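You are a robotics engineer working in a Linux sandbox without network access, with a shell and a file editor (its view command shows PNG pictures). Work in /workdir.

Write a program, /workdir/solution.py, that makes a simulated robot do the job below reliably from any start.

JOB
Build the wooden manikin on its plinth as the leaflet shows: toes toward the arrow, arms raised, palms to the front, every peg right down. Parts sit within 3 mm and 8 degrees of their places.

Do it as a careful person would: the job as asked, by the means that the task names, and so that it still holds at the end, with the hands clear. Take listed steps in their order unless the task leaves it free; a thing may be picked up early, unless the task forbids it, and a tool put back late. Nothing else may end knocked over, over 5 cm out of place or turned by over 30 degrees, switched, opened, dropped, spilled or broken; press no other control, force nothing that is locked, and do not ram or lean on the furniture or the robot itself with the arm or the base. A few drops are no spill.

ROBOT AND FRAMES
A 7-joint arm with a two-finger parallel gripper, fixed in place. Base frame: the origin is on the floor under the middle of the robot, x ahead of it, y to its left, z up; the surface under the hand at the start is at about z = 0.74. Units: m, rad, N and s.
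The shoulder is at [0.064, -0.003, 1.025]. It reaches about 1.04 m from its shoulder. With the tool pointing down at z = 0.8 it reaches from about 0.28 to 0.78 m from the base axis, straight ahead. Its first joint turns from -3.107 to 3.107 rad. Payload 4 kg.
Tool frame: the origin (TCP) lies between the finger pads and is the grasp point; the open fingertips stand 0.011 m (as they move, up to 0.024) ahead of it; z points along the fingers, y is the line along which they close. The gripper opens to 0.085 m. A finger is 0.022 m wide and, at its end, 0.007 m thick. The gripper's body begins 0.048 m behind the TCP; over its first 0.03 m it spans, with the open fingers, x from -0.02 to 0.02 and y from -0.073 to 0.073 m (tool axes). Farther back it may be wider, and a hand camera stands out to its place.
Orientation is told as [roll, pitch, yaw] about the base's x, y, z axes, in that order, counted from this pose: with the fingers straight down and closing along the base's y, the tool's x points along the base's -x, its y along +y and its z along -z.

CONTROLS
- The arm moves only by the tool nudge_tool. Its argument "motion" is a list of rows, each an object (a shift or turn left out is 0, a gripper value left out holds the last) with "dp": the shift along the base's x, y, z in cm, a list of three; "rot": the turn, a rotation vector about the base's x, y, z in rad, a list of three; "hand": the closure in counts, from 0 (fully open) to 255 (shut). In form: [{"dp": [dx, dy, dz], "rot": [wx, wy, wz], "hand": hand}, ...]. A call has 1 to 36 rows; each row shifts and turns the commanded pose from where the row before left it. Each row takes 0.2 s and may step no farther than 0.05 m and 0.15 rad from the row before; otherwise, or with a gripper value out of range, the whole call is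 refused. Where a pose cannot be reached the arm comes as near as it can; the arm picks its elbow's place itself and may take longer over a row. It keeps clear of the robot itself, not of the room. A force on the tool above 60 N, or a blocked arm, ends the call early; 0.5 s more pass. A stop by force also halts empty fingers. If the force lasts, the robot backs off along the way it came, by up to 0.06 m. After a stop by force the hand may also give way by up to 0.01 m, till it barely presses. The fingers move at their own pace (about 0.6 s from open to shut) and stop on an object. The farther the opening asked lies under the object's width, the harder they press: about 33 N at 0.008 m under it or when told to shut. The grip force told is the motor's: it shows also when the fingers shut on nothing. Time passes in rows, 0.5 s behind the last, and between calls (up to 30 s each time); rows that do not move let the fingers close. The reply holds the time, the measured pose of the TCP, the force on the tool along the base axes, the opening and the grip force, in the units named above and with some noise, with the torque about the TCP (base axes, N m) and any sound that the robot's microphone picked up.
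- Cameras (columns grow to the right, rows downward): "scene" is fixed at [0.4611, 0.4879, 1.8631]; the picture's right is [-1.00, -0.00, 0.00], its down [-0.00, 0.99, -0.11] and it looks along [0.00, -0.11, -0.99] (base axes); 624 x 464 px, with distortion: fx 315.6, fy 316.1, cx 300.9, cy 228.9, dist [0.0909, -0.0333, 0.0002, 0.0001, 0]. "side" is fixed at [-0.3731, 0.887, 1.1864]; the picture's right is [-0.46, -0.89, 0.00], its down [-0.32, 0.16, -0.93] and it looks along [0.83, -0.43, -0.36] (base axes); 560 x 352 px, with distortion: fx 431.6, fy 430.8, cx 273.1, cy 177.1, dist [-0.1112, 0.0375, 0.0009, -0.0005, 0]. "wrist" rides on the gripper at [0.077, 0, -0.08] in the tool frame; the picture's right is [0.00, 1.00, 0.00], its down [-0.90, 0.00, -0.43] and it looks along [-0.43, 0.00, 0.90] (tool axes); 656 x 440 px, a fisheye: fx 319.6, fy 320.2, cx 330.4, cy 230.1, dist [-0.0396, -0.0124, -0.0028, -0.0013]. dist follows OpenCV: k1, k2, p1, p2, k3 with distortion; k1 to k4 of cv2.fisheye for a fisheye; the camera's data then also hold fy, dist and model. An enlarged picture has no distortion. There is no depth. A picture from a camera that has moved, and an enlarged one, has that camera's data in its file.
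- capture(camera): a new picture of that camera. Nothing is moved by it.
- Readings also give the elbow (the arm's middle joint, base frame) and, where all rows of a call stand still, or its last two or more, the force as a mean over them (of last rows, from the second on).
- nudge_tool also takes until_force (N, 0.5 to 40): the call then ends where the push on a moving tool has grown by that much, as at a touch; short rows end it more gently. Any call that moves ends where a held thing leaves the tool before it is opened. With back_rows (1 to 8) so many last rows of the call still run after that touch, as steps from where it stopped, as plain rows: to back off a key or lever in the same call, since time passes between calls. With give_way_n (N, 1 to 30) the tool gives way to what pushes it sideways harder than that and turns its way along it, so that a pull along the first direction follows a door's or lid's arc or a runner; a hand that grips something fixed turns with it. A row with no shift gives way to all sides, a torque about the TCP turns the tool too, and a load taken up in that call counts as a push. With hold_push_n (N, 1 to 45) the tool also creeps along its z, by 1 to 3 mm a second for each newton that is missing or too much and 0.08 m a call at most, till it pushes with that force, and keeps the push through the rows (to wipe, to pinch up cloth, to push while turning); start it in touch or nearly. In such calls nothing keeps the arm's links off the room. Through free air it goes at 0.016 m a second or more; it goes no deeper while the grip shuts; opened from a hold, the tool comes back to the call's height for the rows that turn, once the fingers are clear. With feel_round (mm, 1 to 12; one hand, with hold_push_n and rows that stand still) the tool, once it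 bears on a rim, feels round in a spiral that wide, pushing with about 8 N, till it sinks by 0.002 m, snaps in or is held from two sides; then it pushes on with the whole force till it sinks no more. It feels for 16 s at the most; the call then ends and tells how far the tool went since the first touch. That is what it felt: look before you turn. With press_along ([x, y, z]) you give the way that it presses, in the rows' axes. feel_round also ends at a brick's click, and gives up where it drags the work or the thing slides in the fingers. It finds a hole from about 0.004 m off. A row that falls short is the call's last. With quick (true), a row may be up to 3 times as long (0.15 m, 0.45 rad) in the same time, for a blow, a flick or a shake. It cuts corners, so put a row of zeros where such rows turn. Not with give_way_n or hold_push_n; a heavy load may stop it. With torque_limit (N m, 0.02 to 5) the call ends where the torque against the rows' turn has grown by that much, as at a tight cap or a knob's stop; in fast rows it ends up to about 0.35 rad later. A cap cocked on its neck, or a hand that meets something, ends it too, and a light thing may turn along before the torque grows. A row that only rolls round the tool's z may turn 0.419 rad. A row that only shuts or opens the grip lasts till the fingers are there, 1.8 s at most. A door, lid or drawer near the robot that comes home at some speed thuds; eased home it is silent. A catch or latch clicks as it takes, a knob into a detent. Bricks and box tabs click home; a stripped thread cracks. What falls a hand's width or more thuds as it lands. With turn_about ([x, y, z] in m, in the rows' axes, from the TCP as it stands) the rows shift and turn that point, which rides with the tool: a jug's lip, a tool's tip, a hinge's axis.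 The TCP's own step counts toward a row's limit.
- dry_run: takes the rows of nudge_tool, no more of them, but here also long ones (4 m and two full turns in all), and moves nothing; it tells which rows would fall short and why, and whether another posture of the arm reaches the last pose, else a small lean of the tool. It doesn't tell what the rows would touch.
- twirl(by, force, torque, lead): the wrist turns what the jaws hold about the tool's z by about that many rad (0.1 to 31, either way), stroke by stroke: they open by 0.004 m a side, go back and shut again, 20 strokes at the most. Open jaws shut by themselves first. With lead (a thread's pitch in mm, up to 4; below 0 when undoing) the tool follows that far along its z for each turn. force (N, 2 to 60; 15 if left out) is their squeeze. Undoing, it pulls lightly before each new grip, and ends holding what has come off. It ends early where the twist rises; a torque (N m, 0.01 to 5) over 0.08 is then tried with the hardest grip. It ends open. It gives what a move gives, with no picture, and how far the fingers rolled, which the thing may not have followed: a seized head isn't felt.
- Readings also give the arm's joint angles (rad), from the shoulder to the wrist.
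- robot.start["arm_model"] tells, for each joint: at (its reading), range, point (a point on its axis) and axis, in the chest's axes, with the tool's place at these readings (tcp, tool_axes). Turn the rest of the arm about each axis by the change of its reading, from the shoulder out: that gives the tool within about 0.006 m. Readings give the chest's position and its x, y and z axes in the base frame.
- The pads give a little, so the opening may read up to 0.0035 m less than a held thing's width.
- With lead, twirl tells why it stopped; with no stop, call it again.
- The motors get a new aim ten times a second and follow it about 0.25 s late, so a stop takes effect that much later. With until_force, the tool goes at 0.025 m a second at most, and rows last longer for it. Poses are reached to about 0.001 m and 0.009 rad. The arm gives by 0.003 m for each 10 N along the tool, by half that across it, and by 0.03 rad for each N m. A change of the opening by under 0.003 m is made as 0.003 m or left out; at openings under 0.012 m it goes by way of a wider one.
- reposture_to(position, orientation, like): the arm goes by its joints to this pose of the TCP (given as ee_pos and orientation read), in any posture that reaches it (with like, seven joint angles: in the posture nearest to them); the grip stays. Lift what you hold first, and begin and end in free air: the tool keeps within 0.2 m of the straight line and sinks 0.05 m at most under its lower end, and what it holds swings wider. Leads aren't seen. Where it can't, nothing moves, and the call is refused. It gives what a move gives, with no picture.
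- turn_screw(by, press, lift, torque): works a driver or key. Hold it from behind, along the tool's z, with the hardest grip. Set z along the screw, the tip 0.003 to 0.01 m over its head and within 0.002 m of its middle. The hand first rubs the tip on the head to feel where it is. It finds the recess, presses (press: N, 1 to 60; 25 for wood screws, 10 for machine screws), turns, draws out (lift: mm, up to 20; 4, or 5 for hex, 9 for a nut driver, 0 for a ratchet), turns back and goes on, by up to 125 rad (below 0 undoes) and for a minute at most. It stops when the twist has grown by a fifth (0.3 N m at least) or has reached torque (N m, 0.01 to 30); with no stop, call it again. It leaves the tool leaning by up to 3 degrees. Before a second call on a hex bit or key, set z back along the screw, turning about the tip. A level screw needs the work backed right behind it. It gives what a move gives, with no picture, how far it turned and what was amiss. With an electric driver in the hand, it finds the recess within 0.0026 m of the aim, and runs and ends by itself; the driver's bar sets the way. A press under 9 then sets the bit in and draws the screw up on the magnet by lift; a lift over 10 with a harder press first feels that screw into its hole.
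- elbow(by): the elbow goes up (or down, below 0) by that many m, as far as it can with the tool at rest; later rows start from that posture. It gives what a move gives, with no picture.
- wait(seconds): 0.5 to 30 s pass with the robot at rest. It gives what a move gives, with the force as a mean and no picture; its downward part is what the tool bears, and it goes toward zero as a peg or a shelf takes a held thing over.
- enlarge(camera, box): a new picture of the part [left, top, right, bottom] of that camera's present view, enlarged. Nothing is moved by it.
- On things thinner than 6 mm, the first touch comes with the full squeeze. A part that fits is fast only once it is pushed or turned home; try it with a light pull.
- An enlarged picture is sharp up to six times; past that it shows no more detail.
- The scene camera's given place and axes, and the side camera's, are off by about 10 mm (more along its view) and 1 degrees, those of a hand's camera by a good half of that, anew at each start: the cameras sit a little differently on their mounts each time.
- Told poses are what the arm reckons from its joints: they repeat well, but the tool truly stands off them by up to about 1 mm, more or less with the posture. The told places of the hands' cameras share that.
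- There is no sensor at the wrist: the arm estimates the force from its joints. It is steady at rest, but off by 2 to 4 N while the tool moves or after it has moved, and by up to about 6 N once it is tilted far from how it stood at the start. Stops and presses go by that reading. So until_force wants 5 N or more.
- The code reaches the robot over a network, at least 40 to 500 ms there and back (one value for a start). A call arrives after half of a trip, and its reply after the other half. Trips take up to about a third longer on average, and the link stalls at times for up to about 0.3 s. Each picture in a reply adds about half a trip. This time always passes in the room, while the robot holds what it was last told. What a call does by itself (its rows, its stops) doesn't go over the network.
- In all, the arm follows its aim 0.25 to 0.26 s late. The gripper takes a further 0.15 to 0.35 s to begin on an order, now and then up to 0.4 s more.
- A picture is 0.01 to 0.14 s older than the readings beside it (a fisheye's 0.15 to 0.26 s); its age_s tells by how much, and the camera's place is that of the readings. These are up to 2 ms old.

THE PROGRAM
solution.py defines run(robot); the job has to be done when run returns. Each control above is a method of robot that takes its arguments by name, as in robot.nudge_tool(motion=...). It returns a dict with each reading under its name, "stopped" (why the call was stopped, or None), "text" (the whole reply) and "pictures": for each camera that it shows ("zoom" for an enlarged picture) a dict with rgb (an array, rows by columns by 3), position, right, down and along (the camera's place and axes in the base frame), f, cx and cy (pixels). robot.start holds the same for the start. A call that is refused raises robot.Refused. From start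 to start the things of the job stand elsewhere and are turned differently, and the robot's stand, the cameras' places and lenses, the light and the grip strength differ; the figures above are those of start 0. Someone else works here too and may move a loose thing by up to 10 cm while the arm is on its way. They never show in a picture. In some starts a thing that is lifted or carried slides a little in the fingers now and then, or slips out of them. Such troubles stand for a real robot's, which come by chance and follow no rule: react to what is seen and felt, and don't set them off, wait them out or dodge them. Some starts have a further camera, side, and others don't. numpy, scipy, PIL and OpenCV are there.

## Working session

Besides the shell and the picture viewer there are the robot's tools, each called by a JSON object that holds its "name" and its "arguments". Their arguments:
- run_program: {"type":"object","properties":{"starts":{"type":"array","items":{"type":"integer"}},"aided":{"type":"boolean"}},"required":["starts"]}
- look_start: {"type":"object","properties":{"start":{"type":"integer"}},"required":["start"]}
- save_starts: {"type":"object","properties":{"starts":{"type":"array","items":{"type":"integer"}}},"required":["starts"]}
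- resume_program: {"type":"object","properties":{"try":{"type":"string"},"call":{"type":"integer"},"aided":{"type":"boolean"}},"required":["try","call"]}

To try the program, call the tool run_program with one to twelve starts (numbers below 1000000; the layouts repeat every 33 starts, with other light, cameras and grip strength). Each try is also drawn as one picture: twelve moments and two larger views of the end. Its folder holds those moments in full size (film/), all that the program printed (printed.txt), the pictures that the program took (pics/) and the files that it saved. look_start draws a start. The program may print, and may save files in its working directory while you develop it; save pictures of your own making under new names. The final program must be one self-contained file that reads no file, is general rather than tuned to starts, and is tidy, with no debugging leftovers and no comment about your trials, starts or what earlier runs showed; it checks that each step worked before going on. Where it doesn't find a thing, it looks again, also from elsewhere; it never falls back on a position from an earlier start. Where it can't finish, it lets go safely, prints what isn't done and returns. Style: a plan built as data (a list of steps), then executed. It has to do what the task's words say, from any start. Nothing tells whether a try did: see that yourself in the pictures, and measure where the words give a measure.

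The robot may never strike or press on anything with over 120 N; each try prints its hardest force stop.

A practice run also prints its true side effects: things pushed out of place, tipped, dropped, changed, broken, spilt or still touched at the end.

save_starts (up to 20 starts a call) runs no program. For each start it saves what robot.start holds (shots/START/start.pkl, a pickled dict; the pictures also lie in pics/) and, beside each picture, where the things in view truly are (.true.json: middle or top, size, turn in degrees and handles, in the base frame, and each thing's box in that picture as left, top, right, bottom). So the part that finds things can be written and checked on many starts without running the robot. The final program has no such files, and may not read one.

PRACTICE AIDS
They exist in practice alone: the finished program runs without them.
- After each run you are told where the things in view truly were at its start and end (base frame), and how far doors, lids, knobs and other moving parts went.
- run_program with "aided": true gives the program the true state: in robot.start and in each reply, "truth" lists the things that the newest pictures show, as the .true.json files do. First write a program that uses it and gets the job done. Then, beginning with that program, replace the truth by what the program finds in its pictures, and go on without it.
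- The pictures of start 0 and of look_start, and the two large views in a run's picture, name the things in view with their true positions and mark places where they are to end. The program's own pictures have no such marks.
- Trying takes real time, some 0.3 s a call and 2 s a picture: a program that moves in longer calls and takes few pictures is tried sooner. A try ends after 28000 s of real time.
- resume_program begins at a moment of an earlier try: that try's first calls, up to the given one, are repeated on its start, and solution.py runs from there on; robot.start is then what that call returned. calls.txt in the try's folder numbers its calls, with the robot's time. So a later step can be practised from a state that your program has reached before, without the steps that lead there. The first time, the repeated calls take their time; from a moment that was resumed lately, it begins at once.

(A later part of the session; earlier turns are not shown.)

```bash
cd /workdir; cat dev/src/30_arm.py
```

```text
# ---------------------------------------------------------------- the arm

def about(axis, angles):
    return Rotation.from_rotvec(np.outer(angles, axis)).as_matrix()


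class Linkage:
    """The arm with its elbow straight above the line from shoulder to wrist, for planning."""

    FLIP = np.diag([-1.0, -1.0, 1.0])
    LOW = np.array([-1.7, -0.18, 0.3, -2.1, 0.3, -2.88])
    HIGH = np.array([1.62, 1.6, 2.42, 2.1, 1.97, 2.88])

    def __init__(self, start):
        model = start['arm_model']
        joints = np.array(model['point'])
        self.shoulder = np.array(start['chest position']) + (joints[0, 0], joints[0, 1], joints[1, 2])
        self.upper, self.fore = np.linalg.norm(joints[[3, 5]] - joints[[1, 3]], axis=1)
        self.hand = np.linalg.norm(model['tcp'] - joints[5])

    def solve(self, poses):
        """Six joint angles for each tool pose, and by how much they keep off their limits."""
        T = np.reshape(poses, (-1, 4, 4))
        d = T[:, :3, 3] - self.hand * T[:, :3, 2] - self.shoulder
        reach, a, b = np.linalg.norm(d, axis=1), self.upper, self.fore
        swing = np.arctan2(d[:, 1], d[:, 0])
        bend = np.arccos(np.clip((reach ** 2 - a * a - b * b) / (2 * a * b), -1, 1))
        lean = np.arccos(d[:, 2] / reach) - np.arctan2(b * np.sin(bend), a + b * np.cos(bend))
        M = (about(Z, swing) @ about(Y, lean + bend)).transpose(0, 2, 1) @ T[:, :3, :3] @ self.FLIP
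        q = np.c_[swing, lean, bend, -np.arctan2(M[:, 1, 2], M[:, 0, 2]),
                  np.arccos(np.clip(M[:, 2, 2], -1, 1)), -np.arctan2(M[:, 2, 1], -M[:, 2, 0])]
        return q, np.minimum(q - self.LOW, self.HIGH - q).min(1)

    def place(self, angles):
        """Tool poses, elbows and wrists for rows of joint angles."""
        q = np.atleast_2d(angles)
        upper = about(Z, q[:, 0]) @ about(Y, q[:, 1])
        fore = upper @ about(Y, q[:, 2])
        T = np.tile(np.eye(4), (len(q), 1, 1))
        T[:, :3, :3] = fore @ about(Z, -q[:, 3]) @ about(Y, q[:, 4]) @ about(Z, -q[:, 5]) @ self.FLIP
        elbow = self.shoulder + self.upper * upper[:, :, 2]
        wrist = elbow + self.fore * fore[:, :, 2]
        T[:, :3, 3] = wrist + self.hand * T[:, :3, 2]
        return T, elbow, wrist


class Room:
    """What is known to stand where."""

    def __init__(self, linkage):
        self.linkage = linkage
        self.table = TABLE
        self.unknown_height = 0.25      # things that are not found yet stand no higher
        self.edges = np.zeros((0, 3))   # the lines that bound the table's top
        self.leaflet = None
        self.trays = []
        self.plinth = None
        self.loose = []
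        self.built = {}
        self.chance = np.random.default_rng(0)
        self.lost = []                  # parts that went missing, where they were last

    def parts(self):
        return [*self.loose, *self.built.values()]

    def things(self, without=None):
        return [thing for thing in (self.plinth, *self.trays, *self.parts()) if thing and thing is not without]

    def lose(self, part, seen=None):
        """Notes that a part is no longer where it was thought to be, and where it is seen instead."""
        self.loose = [other for other in self.loose if other is not part]
        self.built = {name: other for name, other in self.built.items() if other is not part}
        (self.loose if seen else self.lost).append(seen or part)

    def after(self, name, part, goal):
        """The room as it would be with a loose part built in."""
        room = copy.copy(self)
        room.loose = [other for other in self.loose if other is not part]
        room.built = {**self.built, name: Part(part.kind, goal)}
        return room

    def inside(self, points):
        """How far points lie within the table's edges."""
        return -(points[..., :2] @ self.edges[:, :2].T + self.edges[:, 2]).max(-1, initial=-1)

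    def may_hold(self, part):
        """Whether a loose part could be where it seems to be: as high as the table or a stand, and not inside one."""
        stands = [stand.kind.faces[0] @ inverse(stand.pose) for stand in (self.plinth, *self.trays) if stand]
        return (abs(part.skin[:, 2].min() - TABLE - 0.012) < 0.018
                and all(beyond(planes, part.middle) > 0 for planes in stands))

    def backed(self, eye, points):
        """Which points are seen against the table's top, and not against the floor or the leaflet."""
        landing = eye + (points - eye) * (eye[2] - TABLE) / (eye[2] - points[..., 2:])
        backed = self.inside(landing) > 12 * MM
        if self.leaflet is not None:
            backed &= ~crosses(faces(self.leaflet), eye, landing.reshape(-1, 3)).reshape(backed.shape)
        return backed

    def mark_wood(self, view):
        """Sharpens a picture's map of wood by what is known to lie behind each pixel."""
        rays = view.rays(4)
        ends = (view.eye + rays * (TABLE - view.eye[2]) / np.minimum(rays[..., 2:], -0.01)).reshape(-1, 3)
        bare, tray, plinth = self.backed(view.eye, ends), *np.zeros((2, len(ends)), bool)
        for stand in filter(None, (*self.trays, self.plinth)):
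            planes = stand.kind.faces[0] @ inverse(stand.pose)
            bare &= ~crosses(planes - (0, 0, 0, 2 * MM), view.eye, ends)
            (plinth if stand is self.plinth else tray)[crosses(planes - (0, 0, 0, 1.5 * MM), view.eye, ends)] = True
        view.wood = wood_map(view.rgb, *(cv2.resize(mask.reshape(rays.shape[:2]).astype(np.float32), view.size) > 0.5
                                         for mask in (bare, tray & ~plinth, plinth)))

    def cloud(self, site=None, without=None):
        """Points on all that is in the hand's way; they lie closer together near a site."""
        points = [turned([(z, 0.07) for z in np.arange(0.7, 1.12, 0.03)]) + (*self.linkage.shoulder[:2], 0)]
        if self.leaflet is not None:
            points.append(skin(self.leaflet, 0.015))
        for thing in self.things(without):
            points.append(apply(thing.pose, thing.kind.sparse_skin))
            if site is not None:
                points.append(thing.skin[np.linalg.norm(thing.skin - site, axis=1) < 0.075])
        points = np.vstack(points)
        return points[points[:, 2] > self.table + 2 * MM]

    def forearm_gap(self, tool, cloud):
        high = cloud[cloud[:, 2] > TABLE + 0.12]
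        high = high[np.hypot(high[:, 0], high[:, 1]) > 0.17]
        _, (elbow,), (wrist,) = self.linkage.place(self.linkage.solve(tool)[0])
        share = np.clip((high - wrist) @ (elbow - wrist) / self.linkage.fore ** 2, 0, 1)
        return np.linalg.norm(high - wrist - np.outer(share, elbow - wrist), axis=1).min(initial=1) - 0.07

    def gap(self, tool, shape, cloud):
        """How far the hand and the forearm keep off the table and a cloud of points."""
        return min(shape.lowest(tool) - self.table - self.unknown_height, shape.gap(apply(inverse(tool), cloud)),
                   self.forearm_gap(tool, cloud))


def line_between(A, B, step, turn_step=0.1):
    """Poses on the straight way from A to B, without A."""
    spin, shift = difference(B, A)
    n = int(max(np.linalg.norm(shift) / step, np.linalg.norm(spin) / turn_step)) + 1
    return [pose(turn(spin * k / n) @ A[:3, :3], A[:3, 3] + shift * k / n) for k in range(1, n + 1)]


def row(shift=(0, 0, 0), spin=(0, 0, 0)):
    return {'dp': [100 * float(d) for d in shift], 'rot': [float(w) for w in spin]}


class Arm:
    SHIFT_STEP, TURN_STEP = 1 * MM, 0.5 * DEG   # the least that it moves along and about a base axis

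    def __init__(self, robot, room):
        self.robot, self.room, self.linkage = robot, room, room.linkage
        self.held = None                        # the part in the fingers, in the tool's frame
        self.errors = np.zeros(11)
        self.deadline = np.inf
        self.note(robot.start)

    def note(self, reply):
        self.reply = reply
        self.posture = Posture(reply, self.robot.start['arm_model'])
        self.opening = reply['opening']
        self.force = np.array(reply['wrist_force'])  # dev
        if self.held and self.opening < 3 * MM:
            lost, self.held = self.load, None
            self.room.lose(lost)
            raise Trouble(f'the {lost.kind.name} slipped out of the fingers')
        return reply.get('stopped')

    @property
    def tool(self):
        return self.posture.tool(self.errors)

    @property
    def load(self):
        """The part in the fingers, in the base frame."""
        return Part(self.held.kind, self.tool @ self.held.pose)

    def shape(self):
        return Shape(self.opening, self.held)

    def angles(self):
        """The present posture in the linkage's terms."""
        q = self.linkage.solve(self.tool)[0][0]
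        roll = self.reply['joint angles'][6]
        q[5] = roll + wrapped(q[5] - roll)
        return q

    def nudge(self, rows, **options):
        """Runs some rows; tells why it stopped, if it did."""
        for i in range(0, len(rows), 36):
            try:
                stopped = self.note(self.robot.nudge_tool(motion=rows[i:i + 36], **options))
            except self.robot.Refused as refusal:
                raise Trouble(f'a move was refused: {refusal}') from refusal
            if stopped:
                log('      stopped:', stopped[:90] if 'as was asked' not in stopped else 'touch', self.force)  # dev
                return stopped
        return None

    def follow(self, poses, **options):
        poses = [T for A, B in zip([self.tool, *poses], poses) for T in line_between(A, B, 0.049, 0.148)]
        return self.nudge([row(*difference(B, A)[::-1]) for A, B in zip([self.tool, *poses], poses)], **options)

    def straight(self, goal, step=0.025, **options):
        return self.follow(line_between(self.tool, goal, step), **options)

    def slide(self, shift, step=0.025, **options):
        """Shifts by whole steps, which the arm follows more exactly than other ways."""
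        shift = np.round(np.asarray(shift) / self.SHIFT_STEP) * self.SHIFT_STEP
        n = int(np.ceil(np.linalg.norm(shift) / step))
        return self.nudge([row(shift / n)] * n, **options) if n else None

    def trim(self, goal, point):
        """Moves by whole steps so that a point that rides with the tool nears its place; tells whether it had to."""
        spin, shift = difference(goal, self.tool)[0], apply(goal, point) - apply(self.tool, point)
        neighbours = list(itertools.product((-1, 0, 1), (-1, 0, 1), (0,)))
        spins = (np.round(spin / self.TURN_STEP) + neighbours) * self.TURN_STEP
        wanted = shift - np.cross(spins, self.tool[:3, :3] @ point)
        shifts = np.round(wanted / self.SHIFT_STEP) * self.SHIFT_STEP
        weight = (1, 1, 0.2, 0.025, 0.025, 0.025)
        misses = np.linalg.norm(np.c_[wanted - shifts, spin - spins] * weight, axis=1)
        k = misses.argmin()
        if np.linalg.norm(np.r_[shift, spin] * weight) < misses[k] + 0.15 * MM:
            return False
        n = int(max(np.linalg.norm(shifts[k]) / 0.005, np.linalg.norm(spins[k]) / 0.03)) + 1
        self.nudge([row(shifts[k] / n, spins[k] / n)] * n, until_force=10)
        return True

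    def settle(self, goal, point):
        for _ in range(3):
            if not self.trim(goal, point):
                break

    def ways(self, goal, detour, width):
        """Joint angles along many ways to a goal. They pass over or beside both ends; half of them keep low."""
        chance, count = np.random.default_rng(detour), 300
        spread = np.linspace(0, width, count)[:, None] ** 0.7 * (0.13, 0.13, 0.16)
        first, last = np.array([[self.tool] * count, [goal] * count])
        shifts = chance.normal(0, spread, (2, count, 3)) * chance.uniform(0, 1.3, (2, count, 1))
        shifts[1, ::3] = shifts[0, ::3]
        shifts[..., 2] = np.abs(shifts[..., 2])
        first[:, :3, 3] += shifts[0]
        last[:, :3, 3] += shifts[1]
        low = np.where((first > last)[:, 2:3, 3:], first, last)
        low[:, 2, 3] = np.minimum(first, last)[:, 2, 3]
        stops = np.stack([self.linkage.solve(T)[0] for T in (first, low, last)], 1)
        stops[::2, 1] = stops[::2, ::2].mean(1)
        start, end = self.angles(), self.linkage.solve(goal)[0][0]
        stops = np.clip(stops + chance.normal(0, 0.1 * detour, stops.shape),
                        np.minimum(self.linkage.LOW, start), np.maximum(self.linkage.HIGH, start))
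        stops = np.hstack([np.tile(start, (count, 1, 1)), stops, np.tile(end, (count, 1, 1))])
        shares = [np.interp(np.linspace(-0.6, 4.6, 66), range(5), one) for one in np.eye(5)]
        return ndimage.gaussian_filter1d(shares, 1.8, mode='nearest').T @ stops

    def ranked(self, ways):
        """Some ways, each with how many rows along it its points lie; the shortest come first.

        A part is best carried low, and well within the table's edges.
        """
        poses = self.linkage.place(ways.reshape(-1, 6))[0].reshape(*ways.shape[:2], 4, 4)
        moves, places = np.diff(poses, axis=1, prepend=poses[:, :1]), poses[..., :3, 3]
        rows = np.maximum(np.linalg.norm(moves[..., :3, 3], axis=2) / 0.04,
                          np.linalg.norm(moves[..., :3, :3], axis=(2, 3)) / 0.17)
        height = places[..., 2] - TABLE
        risk = height / 0.08 + 8 * np.maximum(1 - self.room.inside(places) / (0.08 + height / 2), 0)
        return [(ways[k], np.cumsum(rows[k])) for k in np.argsort((rows * (1 + risk * bool(self.held))).sum(1))]

    def route(self, goal, detour=0):
        """Tool poses, a row apart, on a short way to the goal that is clear of the room; each detour gives another."""
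        if self.linkage.solve(goal)[1][0] < -0.03:
            raise NoWay('a pose is out of reach')
        shape, cloud = self.shape(), self.room.cloud()
        ends = [min(self.room.gap(T, shape, cloud), 0.03) for T in (self.tool, goal)]
        least, best = 1.0, None         # how much of the room to spare a way gives up, and that way
        for way, run in (found for width in (1, 3, 5) for found in self.ranked(self.ways(goal, detour, width))):
            marks = np.linspace(0, run[-1], int(run[-1] * 2) + 2)
            marks = marks[np.argsort(np.arange(len(marks)) * 0.382 % 1)]
            worst = 0.0
            for mark, T in zip(marks, self.along(way, run, marks)):
                wanted = min(0.03, ends[0] + 0.004 * mark, ends[1] + 0.004 * (run[-1] - mark))
                worst = max(worst, (wanted - 0.002 - self.room.gap(T, shape, cloud)) / (0.002 + 0.6 * max(wanted, 0)))
                if worst >= least:
                    break
            else:
                count = int(run[-1]) + 2
                eased = np.interp(np.arange(1, count + 2), (0, 2, count, count + 2), (0, 1, count - 1, count))
                least, best = worst, [*self.along(way, run, eased * run[-1] / count), goal]
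                if not least:
                    break
        if not best:
            raise NoWay('there is no clear way')
        if least: log('      tight way %.2f' % least)  # dev
        return best

    def along(self, way, run, marks):
        """The tool's poses at some marks on a way, given how far each of the way's points lies along it."""
        return self.linkage.place(np.transpose([np.interp(marks, run, angles) for angles in way.T]))[0]

    def raise_elbow(self):
        """Brings the elbow back over the line from shoulder to wrist, with the tool at rest."""
        like = np.insert(self.angles(), 2, 0.0).tolist()
        with suppress(self.robot.Refused):
            self.note(self.robot.reposture_to(position=self.reply['ee_pos'], orientation=self.reply['orientation'],
                                              like=like))

    def travel(self, goal):
        if self.reply['t'] > self.deadline:
            raise TimeUp('the time is up')
        for detour in range(4):
            if self.follow(self.route(goal, detour)):
                raise Trouble('the arm was stopped on its way')
            spin, shift = difference(goal, self.tool)
            there = np.linalg.norm(shift) < 0.01 and np.linalg.norm(spin) < 0.05
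            if not there: log('      short', shift * 1e3, spin, self.reply['joint angles'], self.linkage.solve(goal)[0], self.reply['text'][-200:])  # dev
            if abs(self.reply['joint angles'][2]) > 0.2 or not there:
                self.raise_elbow()
            if there:
                return
        raise NoWay('the arm fell short')

    def open_to(self, width):
        self.nudge([{'hand': int(round(255 * np.clip(1 - width / FULL_OPENING, 0, 1)))}])

    def rest(self, seconds=0.5):
        self.note(self.robot.wait(seconds=seconds))


class Eyes:
    """The cameras."""

    def __init__(self, robot, arm):
        self.robot, self.arm, self.room = robot, arm, arm.room
        self.lens = robot.start['pictures']['wrist']
        self.size = np.array(self.lens['rgb'].shape[1::-1])
        self.mount = inverse(arm.posture.told) @ told_pose(self.lens)

    def view(self, picture):
        """A new picture as a view. Its place also tells the tool's, more steadily than the readings do."""
        self.arm.posture.told = told_pose(picture) @ inverse(self.mount)
        view = View(picture, self.arm.posture, self.arm.errors)
        self.room.mark_wood(view)
        return view

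    def overview(self):
        return self.robot.capture(camera='scene')['pictures']['scene']

    def wide(self):
        self.arm.rest()
        return self.view(self.robot.capture(camera='wrist')['pictures']['wrist'])

    def close_up(self, point, size, rested=False):
        """An enlarged picture of what lies within a size around a point."""
        if not rested:
            self.arm.rest()
        local = apply(inverse(self.arm.posture.camera(self.arm.errors, self.mount)), point)
        half = np.clip(size / 2 / np.linalg.norm(local) * self.lens['f'], 55, self.size[1] / 2)
        middle = np.clip(project(self.lens, local), half, self.size - half)
        reply = self.robot.enlarge(camera='wrist', box=[int(v) for v in (*(middle - half), *(middle + half))])
        return self.view(reply['pictures']['zoom'])

    def aimed(self, eye, target, up, above=0.0):
        """The tool pose that has the camera at a place and a target so far above the picture's middle."""
        along = unit(target - eye)
        right = unit(np.cross(along, up))
        return pose(np.c_[right, np.cross(along, right), along] @ turn(-X * above), eye) @ inverse(self.mount)

    def look_around(self, point, size, count, earlier=(), best_slant=0.5, distances=(0.24,), rolls=(None,)):
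        """Pictures of a point from several sides; enlarged ones if a size is given."""
        views, cloud = [], self.room.cloud()
        others = cloud[np.linalg.norm((cloud - point)[:, :2], axis=1) > 0.04]
        for k in range(count):
            distance, wanted_roll = distances[k % len(distances)], rolls[k % len(rolls)]
            choices = np.array(list(itertools.product((0.2, 0.5, 0.75, 1.0), np.arange(12) * np.pi / 6,
                                                      np.arange(-3, 4) * 0.6, (distance, distance + 0.08))))
            slant, side, roll, far = choices.T
            rays = np.c_[np.sin(slant) * np.cos(side), np.sin(slant) * np.sin(side), np.cos(slant)]
            tools = np.array([self.aimed(point + ray * d, point, turn(Z * (heading(point) + r)) @ X, 12 * DEG)
                              for ray, r, d in zip(rays, roll, far)])
            angles, margins = self.arm.linkage.solve(tools)
            costs = 0.15 * np.abs(angles - self.arm.angles()).max(1) + np.abs(slant - best_slant) + 4 * far
            if wanted_roll is not None:
                costs += 0.6 * np.abs(roll - wanted_roll)
            for view in (*earlier, *views):
                costs += 1.5 * np.maximum(0.8 - np.arccos(np.clip(rays @ unit(view.eye - point), -1, 1)), 0)
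            hidden = [(np.linalg.norm(np.cross(others - point, ray), axis=1)[(others - point) @ ray > 0] < 0.02).any()
                      for ray in rays[::14]]
            costs += np.repeat(hidden, 14)
            shape = self.arm.shape()
            free = (tools[j] for j in np.argsort(costs)
                    if margins[j] > 0.05 and self.room.gap(tools[j], shape, cloud) > 0.025)
            for tool in itertools.islice(free, 0, 30, 10):
                with suppress(NoWay):
                    self.arm.travel(tool)
                    views.append(self.close_up(point, size) if size else self.wide())
                    break
        if not views:
            raise Trouble('a place cannot be looked at')
        return views
```

```bash
cd /workdir; ls runs | awk -F_ '{print $1}' | uniq -c | tail -14; for f in runs/02[2-9]*/log.txt runs/030*/log.txt; do [ -f $f ] && awk -v F=$f '/== (left|right) hand/{l=$0; n=0; on=1; print F ": " l; next} /== /{on=0} on&&/closed|TROUBLE|SITS.*hand/{print "        " $0}' $f; done | grep -v "^$" > tmp/handlog.txt; grep -c "==" tmp/handlog.txt; grep -A3 -E "w (19|2[0-9]|4[0-9])\.[0-9]" tmp/handlog.txt | cut -c1-170 | head -230
```

```text
      4 016
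      8 017
     12 018
      1 019
      1 020
      1 021
      1 022
      1 023
     10 024
     10 025
     10 026
     10 027
     12 030
     10 031
113
runs/024_start101/log.txt: 1680 == right hand cost 0.96 final w 21.0 tilts 15 15 tcp [ 0.    3.18 28.86]
        1701    closed 20.5 for 21.0 [-1.7 -1.9  2.1] 24.9
        1780    SITS right hand [ 0.04 -0.08 -0.04] [0.62 1.27 0.76] 0.76
runs/024_start101/log.txt: 1780 == left hand cost 0.46 final w 11.4 tilts 0 0 tcp [ 0.   0.  31.5]
--
runs/024_start107/log.txt: 1573 == right hand cost 1.56 final w 20.4 tilts 15 15 tcp [ 0.47 -3.15 28.89]
        1591    closed 20.4 for 20.4 [ 0.2 -1.6  2.5] 34.3
        1648    SITS right hand [-0.16  0.2  -0.22] [-1.39  0.92  1.39] 0.82
runs/024_start107/log.txt: 1648 == left hand cost 0.03 final w 11.4 tilts 0 0 tcp [ 0.   0.  31.5]
--
runs/024_start109/log.txt: 1843 == right hand cost 1.51 final w 20.4 tilts 15 15 tcp [-0.66 -4.43 33.72]
        1860    closed 21.3 for 20.4 [-0.1 -1.2  0. ] 35.5
        1926    SITS right hand [ 0.06 -0.1  -0.4 ] [-1.53 -1.57  1.25] 0.81
runs/024_start109/log.txt: 1926 == left hand cost 1.70 final w 21.0 tilts 15 15 tcp [ 0.    3.18 28.86]
        1946    closed 20.6 for 21.0 [-0.4 -1.1 -0.1] 35.8
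        2009    SITS left hand [-0.01  0.07 -0.38] [ 0.98  1.41 -0.96] 0.81
        2029    SITS left hand [-0.12 -0.14 -0.19] [ 1.11  1.29 -0.14] 0.84
--
runs/024_start118/log.txt: 1729 == right hand cost 1.11 final w 21.0 tilts 15 15 tcp [ 0.   -3.18 28.86]
        1748    closed 20.5 for 21.0 [ 0.4 -1.4  0.4] 21.0
        1794    SITS right hand [0.14 0.2  6.4 ] [ 1.68 -1.76  0.23] 0.21
        1808    SITS right hand [ 0.13 -0.06  2.73] [-1.68  0.38  0.5 ] 0.16
--
runs/025_start153/log.txt: 2201 == left hand cost 2.19 final w 21.0 tilts 15 15 tcp [ 0.    3.18 28.86]
        2221    closed 20.9 for 21.0 [-0.2  0.7  0.4] 37.7
        2270    SITS left hand [ 0.01 -0.05 -0.24] [ 2.02  0.73 -1.03] 0.81
        2292    SITS left hand [ 0.21 -0.16  0.21] [ 1.74  0.64 -0.51] 0.81
--
runs/025_start155/log.txt: 1852 == right hand cost 2.19 final w 21.0 tilts 15 15 tcp [ 0.    3.18 28.86]
        1871    closed 20.3 for 21.0 [ 1.4 -1.4  1.6] 33.4
        1922    SITS right hand [-0.07  0.26 -0.78] [-1.28 -0.8   1.02] 0.89
runs/025_start155/log.txt: 1922 == left hand cost 0.87 final w 11.4 tilts 15 15 tcp [-3.24  0.   31.07]
--
runs/025_start158/log.txt: 1923 == left hand cost 2.13 final w 21.0 tilts 15 15 tcp [ 0.   -4.47 33.69]
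        1944    closed 21.3 for 21.0 [-0.9 -2.2  2.2] 36.5
        1988    SITS left hand [-0.02 -0.13 -0.36] [0.86 1.08 0.34] 0.89
        2022    SITS left hand [-0.06 -0.06 -0.33] [ 0.48  1.14 -0.21] 0.86
--
runs/025_start162/log.txt: 1763 == left hand cost 15.12 rest 92 w 20.4 tilts 28 28 tcp [-3.33 22.2  13.27]
        1788    closed 20.7 for 20.4 [ 0.2  0.  -0.5] 19.0
runs/025_start162/log.txt: 1837 == left hand cost 9.54 rest 0 w 20.4 tilts 47 45 tcp [-3.07 20.49 26.41]
        1847 TROUBLE the hand is not where it was
        1880    SITS right hand [-0.02  1.25  0.3 ] [ 0.21 -1.78  1.72] 0.87
        1914 TROUBLE the left forearm is not in its place
--
runs/025_start163/log.txt: 1591 == right hand cost 2.85 final w 20.4 tilts 30 30 tcp [-0.91 -6.09 27.66]
        1608    closed 20.7 for 20.4 [ 0.4 -1.4 -0.4] 39.0
        1672    SITS right hand [-0.03  0.06 -0.55] [-1.39 -1.26  0.56] 0.88
runs/025_start163/log.txt: 1672 == left hand cost 2.83 final w 20.4 tilts 30 30 tcp [ 0.91 -6.09 27.66]
        1690    closed 20.7 for 20.4 [0.3 1.5 1. ] 39.4
        1754    SITS left hand [ 0.01 -0.11 -0.3 ] [ 1.7  0.9 -1.2] 0.95
        1778    SITS left hand [ 0.04 -0.16 -0.17] [1.36 0.62 0.96] 0.94
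--
runs/026_start165/log.txt: 1397 == right hand cost 2.19 final w 21.0 tilts 15 15 tcp [ 0.    3.18 28.86]
        1413    closed 21.3 for 21.0 [-0.2  0.6  0.7] 45.0
        1456    SITS right hand [ 0.09  0.04 -0.46] [-0.92 -1.43  0.27] 0.86
runs/026_start165/log.txt: 1456 == left hand cost 2.23 final w 20.4 tilts 15 15 tcp [ 0.47 -3.15 28.89]
        1475    closed 21.3 for 20.4 [-0.8 -0.8 -0.3] 44.6
        1540    SITS left hand [-0.01 -0.08 -0.19] [ 1.17  1.37 -0.41] 0.94
        1569    SITS left hand [-0.06 -0.03 -0.33] [1.42 1.46 0.32] 0.78
--
runs/026_start171/log.txt: 1634 == left hand cost 2.19 final w 21.0 tilts 15 15 tcp [ 0.   -3.18 28.86]
        1651 TROUBLE the hand is not where it was
        1683    SITS right hand [ 0.07  0.05 -0.05] [-1.28 -1.16 -0.03] 0.91
runs/026_start171/log.txt: 1731 == left hand cost 5.47 final w 20.4 tilts 47 45 tcp [ 3.07 20.49 26.41]
        1751    closed 20.9 for 20.4 [1.6 2.  0.7] 38.4
        1816    SITS left hand [ 0.03 -0.08 -0.11] [ 1.75  0.6  -0.5 ] 0.92
        1847    SITS left hand [-0.03 -0.08 -0.89] [1.19 0.82 0.52] 0.81
--
runs/026_start180/log.txt: 2678 == right hand cost 2.19 final w 21.0 tilts 15 15 tcp [ 0.   -3.18 28.86]
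        2703    closed 20.5 for 21.0 [-1.  -0.5 -0.9] 24.4
        2768    SITS right hand [-0.02  0.   -0.05] [-0.89 -1.13 -0.39] 0.90
runs/026_start180/log.txt: 2768 == left hand cost 9.57 rest 92 w 46.4 tilts 6 18 tcp [-2.89 20.14 12.7 ]
        2792    closed 47.2 for 46.4 [-2.1  0.7 -2.1] 25.2
runs/026_start180/log.txt: 2842 == left hand cost 3.64 final w 20.4 tilts 17 75 tcp [-3.16 21.06 15.98]
        2861    closed 19.4 for 20.4 [-1.2 -0.7 -0.9] 24.9
        2918    SITS left hand [-0.15 -0.17 -0.02] [1.58 1.02 0.35] 0.90
        2947    SITS left hand [ 0.   -0.07 -0.2 ] [ 1.87  0.69 -0.45] 0.92
--
runs/026_start189/log.txt: 1705 == right hand cost 10.02 rest 92 w 20.4 tilts 2 2 tcp [ 3.01 20.08 17.  ]
        1725    closed 20.0 for 20.4 [1.  1.1 4. ] 34.7
runs/026_start189/log.txt: 1761 == right hand cost 5.33 final w 20.4 tilts 47 45 tcp [ 3.07 20.49 26.41]
        1781    closed 20.8 for 20.4 [1.1 0.8 1.9] 35.4
        1834    SITS right hand [ 0.14 -0.01 -0.21] [-0.97 -1.07 -0.8 ] 0.73
runs/026_start189/log.txt: 1834 == left hand cost 0.48 final w 11.4 tilts 0 0 tcp [ 0.   0.  31.5]
--
runs/027_start195/log.txt: 2475 == left hand cost 15.06 rest 92 w 20.4 tilts 28 28 tcp [-3.33 22.2  13.27]
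        2501    closed 21.3 for 20.4 [ 2.  -0.7  1. ] 19.5
runs/027_start195/log.txt: 2556 == left hand cost 9.57 rest 0 w 20.4 tilts 47 45 tcp [-3.07 20.49 26.41]
        2574    closed 20.8 for 20.4 [ 1.  -1.8  1.1] 19.7
runs/027_start195/log.txt: 2626 == left hand cost 3.01 final w 11.4 tilts 30 30 tcp [ 6.25  0.   29.83]
        2648    closed 11.5 for 11.4 [ 1.1 -1.1 -0.4] 19.5
--
runs/027_start195/log.txt: 2907 == left hand cost 14.45 rest 92 w 20.4 tilts 2 2 tcp [ 3.01 20.08 17.  ]
        2923    closed 20.0 for 20.4 [-0.9 -1.6  2.3] 19.7
        2925 TROUBLE the hand slipped out of the fingers
        2956    SITS right hand [-0.11 -0.15  0.13] [ 0.04 -1.82  0.32] 0.82
runs/027_start195/log.txt: 3014 == left hand cost 14.54 rest 92 w 20.4 tilts 2 2 tcp [-3.01 20.08 17.  ]
        3032    closed 20.0 for 20.4 [ 0.6 -0.6  3.6] 19.6
        3034 TROUBLE the hand slipped out of the fingers
        3065    SITS right hand [-0.09 -0.15  0.09] [ 0.05 -1.88  0.38] 0.84
runs/027_start195/log.txt: 3122 == left hand cost 14.51 rest 92 w 20.4 tilts 2 2 tcp [ 3.01 20.08 17.  ]
        3138    closed 20.8 for 20.4 [ 0.6 -0.6 -0.8] 19.9
runs/027_start195/log.txt: 3180 == left hand cost 9.72 rest 0 w 20.4 tilts 47 45 tcp [ 3.07 20.49 26.41]
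        3201    closed 20.8 for 20.4 [ 1.4 -1.7 -0.8] 20.2
runs/027_start195/log.txt: 3250 == left hand cost 3.06 final w 11.4 tilts 30 30 tcp [-6.25  0.   29.83]
        3273    closed 11.5 for 11.4 [ 1.  -0.3  1.5] 19.7
--
runs/027_start195/log.txt: 3430 == left hand cost 9.47 rest 0 w 20.4 tilts 47 45 tcp [ 3.07 20.49 26.41]
        3461    closed 11.2 for 20.4 [ 0.7 -3.8  1.5] 19.7
        3464 TROUBLE the fingers did not close on the hand
        3504    SITS right hand [-0.09  0.12  0.05] [ 0.55 -1.91 -0.73] 0.83
runs/027_start195/log.txt: 3559 == left hand cost 10.06 rest 0 w 20.4 tilts 32 60 tcp [-3.33 22.2  20.73]
        3579    closed 19.5 for 20.4 [ 1.8 -0.6  3.1] 19.2
runs/027_start195/log.txt: 3631 == left hand cost 2.83 final w 11.4 tilts 30 30 tcp [ 6.25  0.   29.83]
        3656    closed 11.5 for 11.4 [ 1.5 -1.3  0.2] 19.9
--
runs/027_start216/log.txt: 1452 == left hand cost 1.62 final w 21.0 tilts 0 0 tcp [ 0.    0.   29.28]
        1470    closed 20.8 for 21.0 [ 0.  -0.7 -1.9] 22.2
        1521    SITS left hand [ 0.06 -0.06 -0.53] [ 2.24  0.18 -0.1 ] 0.84
        1548    SITS left hand [ 0.01  0.05 -0.42] [ 1.88  0.22 -0.7 ] 0.93
--
runs/027_start228/log.txt: 2157 == right hand cost 8.36 rest 93 w 20.4 tilts 3 3 tcp [-3.01 20.08 17.  ]
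        2171    closed 20.0 for 20.4 [ 2.3 -1.4  0.9] 28.8
        2172 TROUBLE the hand slipped out of the fingers
runs/027_start228/log.txt: 2249 == right hand cost 8.47 rest 93 w 20.4 tilts 3 3 tcp [-3.01 20.08 17.  ]
        2268    closed 20.5 for 20.4 [ 1.  -0.9  1.2] 28.6
runs/027_start228/log.txt: 2310 == right hand cost 8.76 rest 92 w 20.4 tilts 2 2 tcp [-3.01 20.08 17.  ]
        2325    closed 11.3 for 20.4 [ 1.3 -1.1 -0.4] 28.8
        2329 TROUBLE the fingers did not close on the hand
runs/027_start228/log.txt: 2416 == right hand cost 8.73 rest 92 w 20.4 tilts 2 2 tcp [-3.01 20.08 17.  ]
        2431    closed 21.2 for 20.4 [ 2.1 -0.1 -0.2] 28.4
runs/027_start228/log.txt: 2477 == right hand cost 3.66 final w 20.4 tilts 17 75 tcp [-3.16 21.06 15.98]
        2497    closed 20.0 for 20.4 [0.6 0.9 2.8] 29.0
        2556    SITS right hand [-0.15  0.   -0.12] [ 0.07 -1.19 -1.1 ] 0.78
runs/027_start228/log.txt: 2597 == left hand cost 15.02 rest 92 w 20.4 tilts 28 28 tcp [-3.33 22.2  13.27]
        2620    closed 21.2 for 20.4 [ 1.  -0.1 -0.7] 28.6
runs/027_start228/log.txt: 2663 == left hand cost 9.64 rest 0 w 20.4 tilts 47 45 tcp [-3.07 20.49 26.41]
        2689    closed 11.5 for 20.4 [ 2.  -0.7  2.2] 28.8
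        2692 TROUBLE the fingers did not close on the hand
        2731    SITS right hand [-0.22 -0.09 -0.2 ] [ 0.1  -0.98  0.39] 0.80
runs/027_start228/log.txt: 2782 == left hand cost 9.11 rest 0 w 20.4 tilts 47 45 tcp [ 2.81 18.75 26.76]
        2807    closed 20.7 for 20.4 [2.5 0.4 0.1] 28.9
runs/027_start228/log.txt: 2859 == left hand cost 2.82 final w 11.4 tilts 30 30 tcp [ 6.25  0.   29.83]
        2876    closed 11.5 for 11.4 [ 3.1 -0.1  0.3] 28.8
--
runs/030_start231/log.txt: 2042 == right hand cost 2.19 final w 21.0 tilts 15 15 tcp [ 0.   -3.18 28.86]
        2068    closed 20.4 for 21.0 [ 0.2 -2.2  1.3] 21.2
        2138    SITS right hand [ 0.12  0.12 -0.06] [-1.22 -1.51  0.83] 0.82
runs/030_start231/log.txt: 2138 == left hand cost 2.22 final w 20.4 tilts 15 15 tcp [ 0.47 -3.15 28.89]
        2160    closed 20.4 for 20.4 [ 2.  -1.1  1.8] 20.9
        2233    SITS left hand [-0.06 -0.03 -0.41] [ 0.91  1.15 -1.03] 0.84
        2268    SITS left hand [ 0.12 -0.18 -0.18] [ 1.03  1.16 -0.78] 0.76
--
runs/030_start241/log.txt: 2624 == left hand cost 2.86 final w 20.4 tilts 15 15 tcp [ 0.46 -3.06 30.57]
        2644    closed 21.1 for 20.4 [ 0.  -0.9 -0.2] 42.4
        2658 TROUBLE the left hand cannot be set in as it lies in the fingers
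        2679 TROUBLE the hand slipped out of the fingers
--
runs/030_start241/log.txt: 2840 == left hand cost 10.37 rest 92 w 46.4 tilts 37 37 tcp [ 2.43 20.2  12.7 ]
        2873    closed 47.4 for 46.4 [ 0.5 -0.9 -0.1] 41.4
runs/030_start241/log.txt: 2918 == left hand cost 4.58 final w 20.4 tilts 32 60 tcp [-3.09 20.61 21.52]
        2931    closed 11.5 for 20.4 [ 0.3 -1.8  4.4] 41.9
        2934 TROUBLE the fingers did not close on the hand
        2963    SITS right hand [-0.19  0.09  0.1 ] [-1.02 -0.94 -1.34] 0.91
runs/030_start241/log.txt: 3013 == left hand cost 4.87 final w 20.4 tilts 32 60 tcp [-3.33 22.2  20.73]
        3033    closed 11.8 for 20.4 [ 2.7 -2.  15.8] 41.5
        3037 TROUBLE the fingers did not close on the hand
        3066    SITS right hand [-0.26  0.07  0.23] [-1.01 -0.75 -1.42] 0.90
runs/030_start241/log.txt: 3118 == left hand cost 5.77 final w 20.4 tilts 47 45 tcp [ 3.07 20.49 26.41]
        3139    closed 20.7 for 20.4 [-0.8  0.7  0.6] 42.1
        3205    SITS left hand [-0.1  -0.03 -0.06] [ 1.72  1.58 -0.46] 0.66
        3233    SITS left hand [ 0.04 -0.04  0.19] [1.15 0.52 0.02] 0.81
--
runs/030_start255/log.txt: 2052 == right hand cost 7.02 rest 0 w 20.4 tilts 32 60 tcp [ 3.09 20.61 21.52]
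        2073    closed 19.2 for 20.4 [ 0.1 -0.1  2.7] 36.0
runs/030_start255/log.txt: 2124 == right hand cost 0.54 final w 11.4 tilts 0 0 tcp [ 0.   0.  31.5]
        2146    closed 11.6 for 11.4 [-0.2 -0.8  2.7] 36.2
--
runs/030_start264/log.txt: 2190 == right hand cost 2.19 final w 21.0 tilts 15 15 tcp [ 0.    3.18 28.86]
        2212    closed 20.5 for 21.0 [ 0.4  0.7 -1.1] 23.8
        2293    SITS right hand [-0.05  0.11 -0.38] [-1.12 -0.67 -0.74] 0.92
runs/030_start264/log.txt: 2293 == left hand cost 2.23 final w 20.4 tilts 15 15 tcp [-0.47  3.15 28.89]
        2316    closed 20.5 for 20.4 [ 0.4  1.1 -1.3] 23.5
        2393    SITS left hand [ 0.05 -0.08 -0.37] [ 1.12  1.01 -0.42] 0.83
        2426    SITS left hand [ 0.1  -0.07  0.03] [ 0.95  1.26 -0.3 ] 0.92
```

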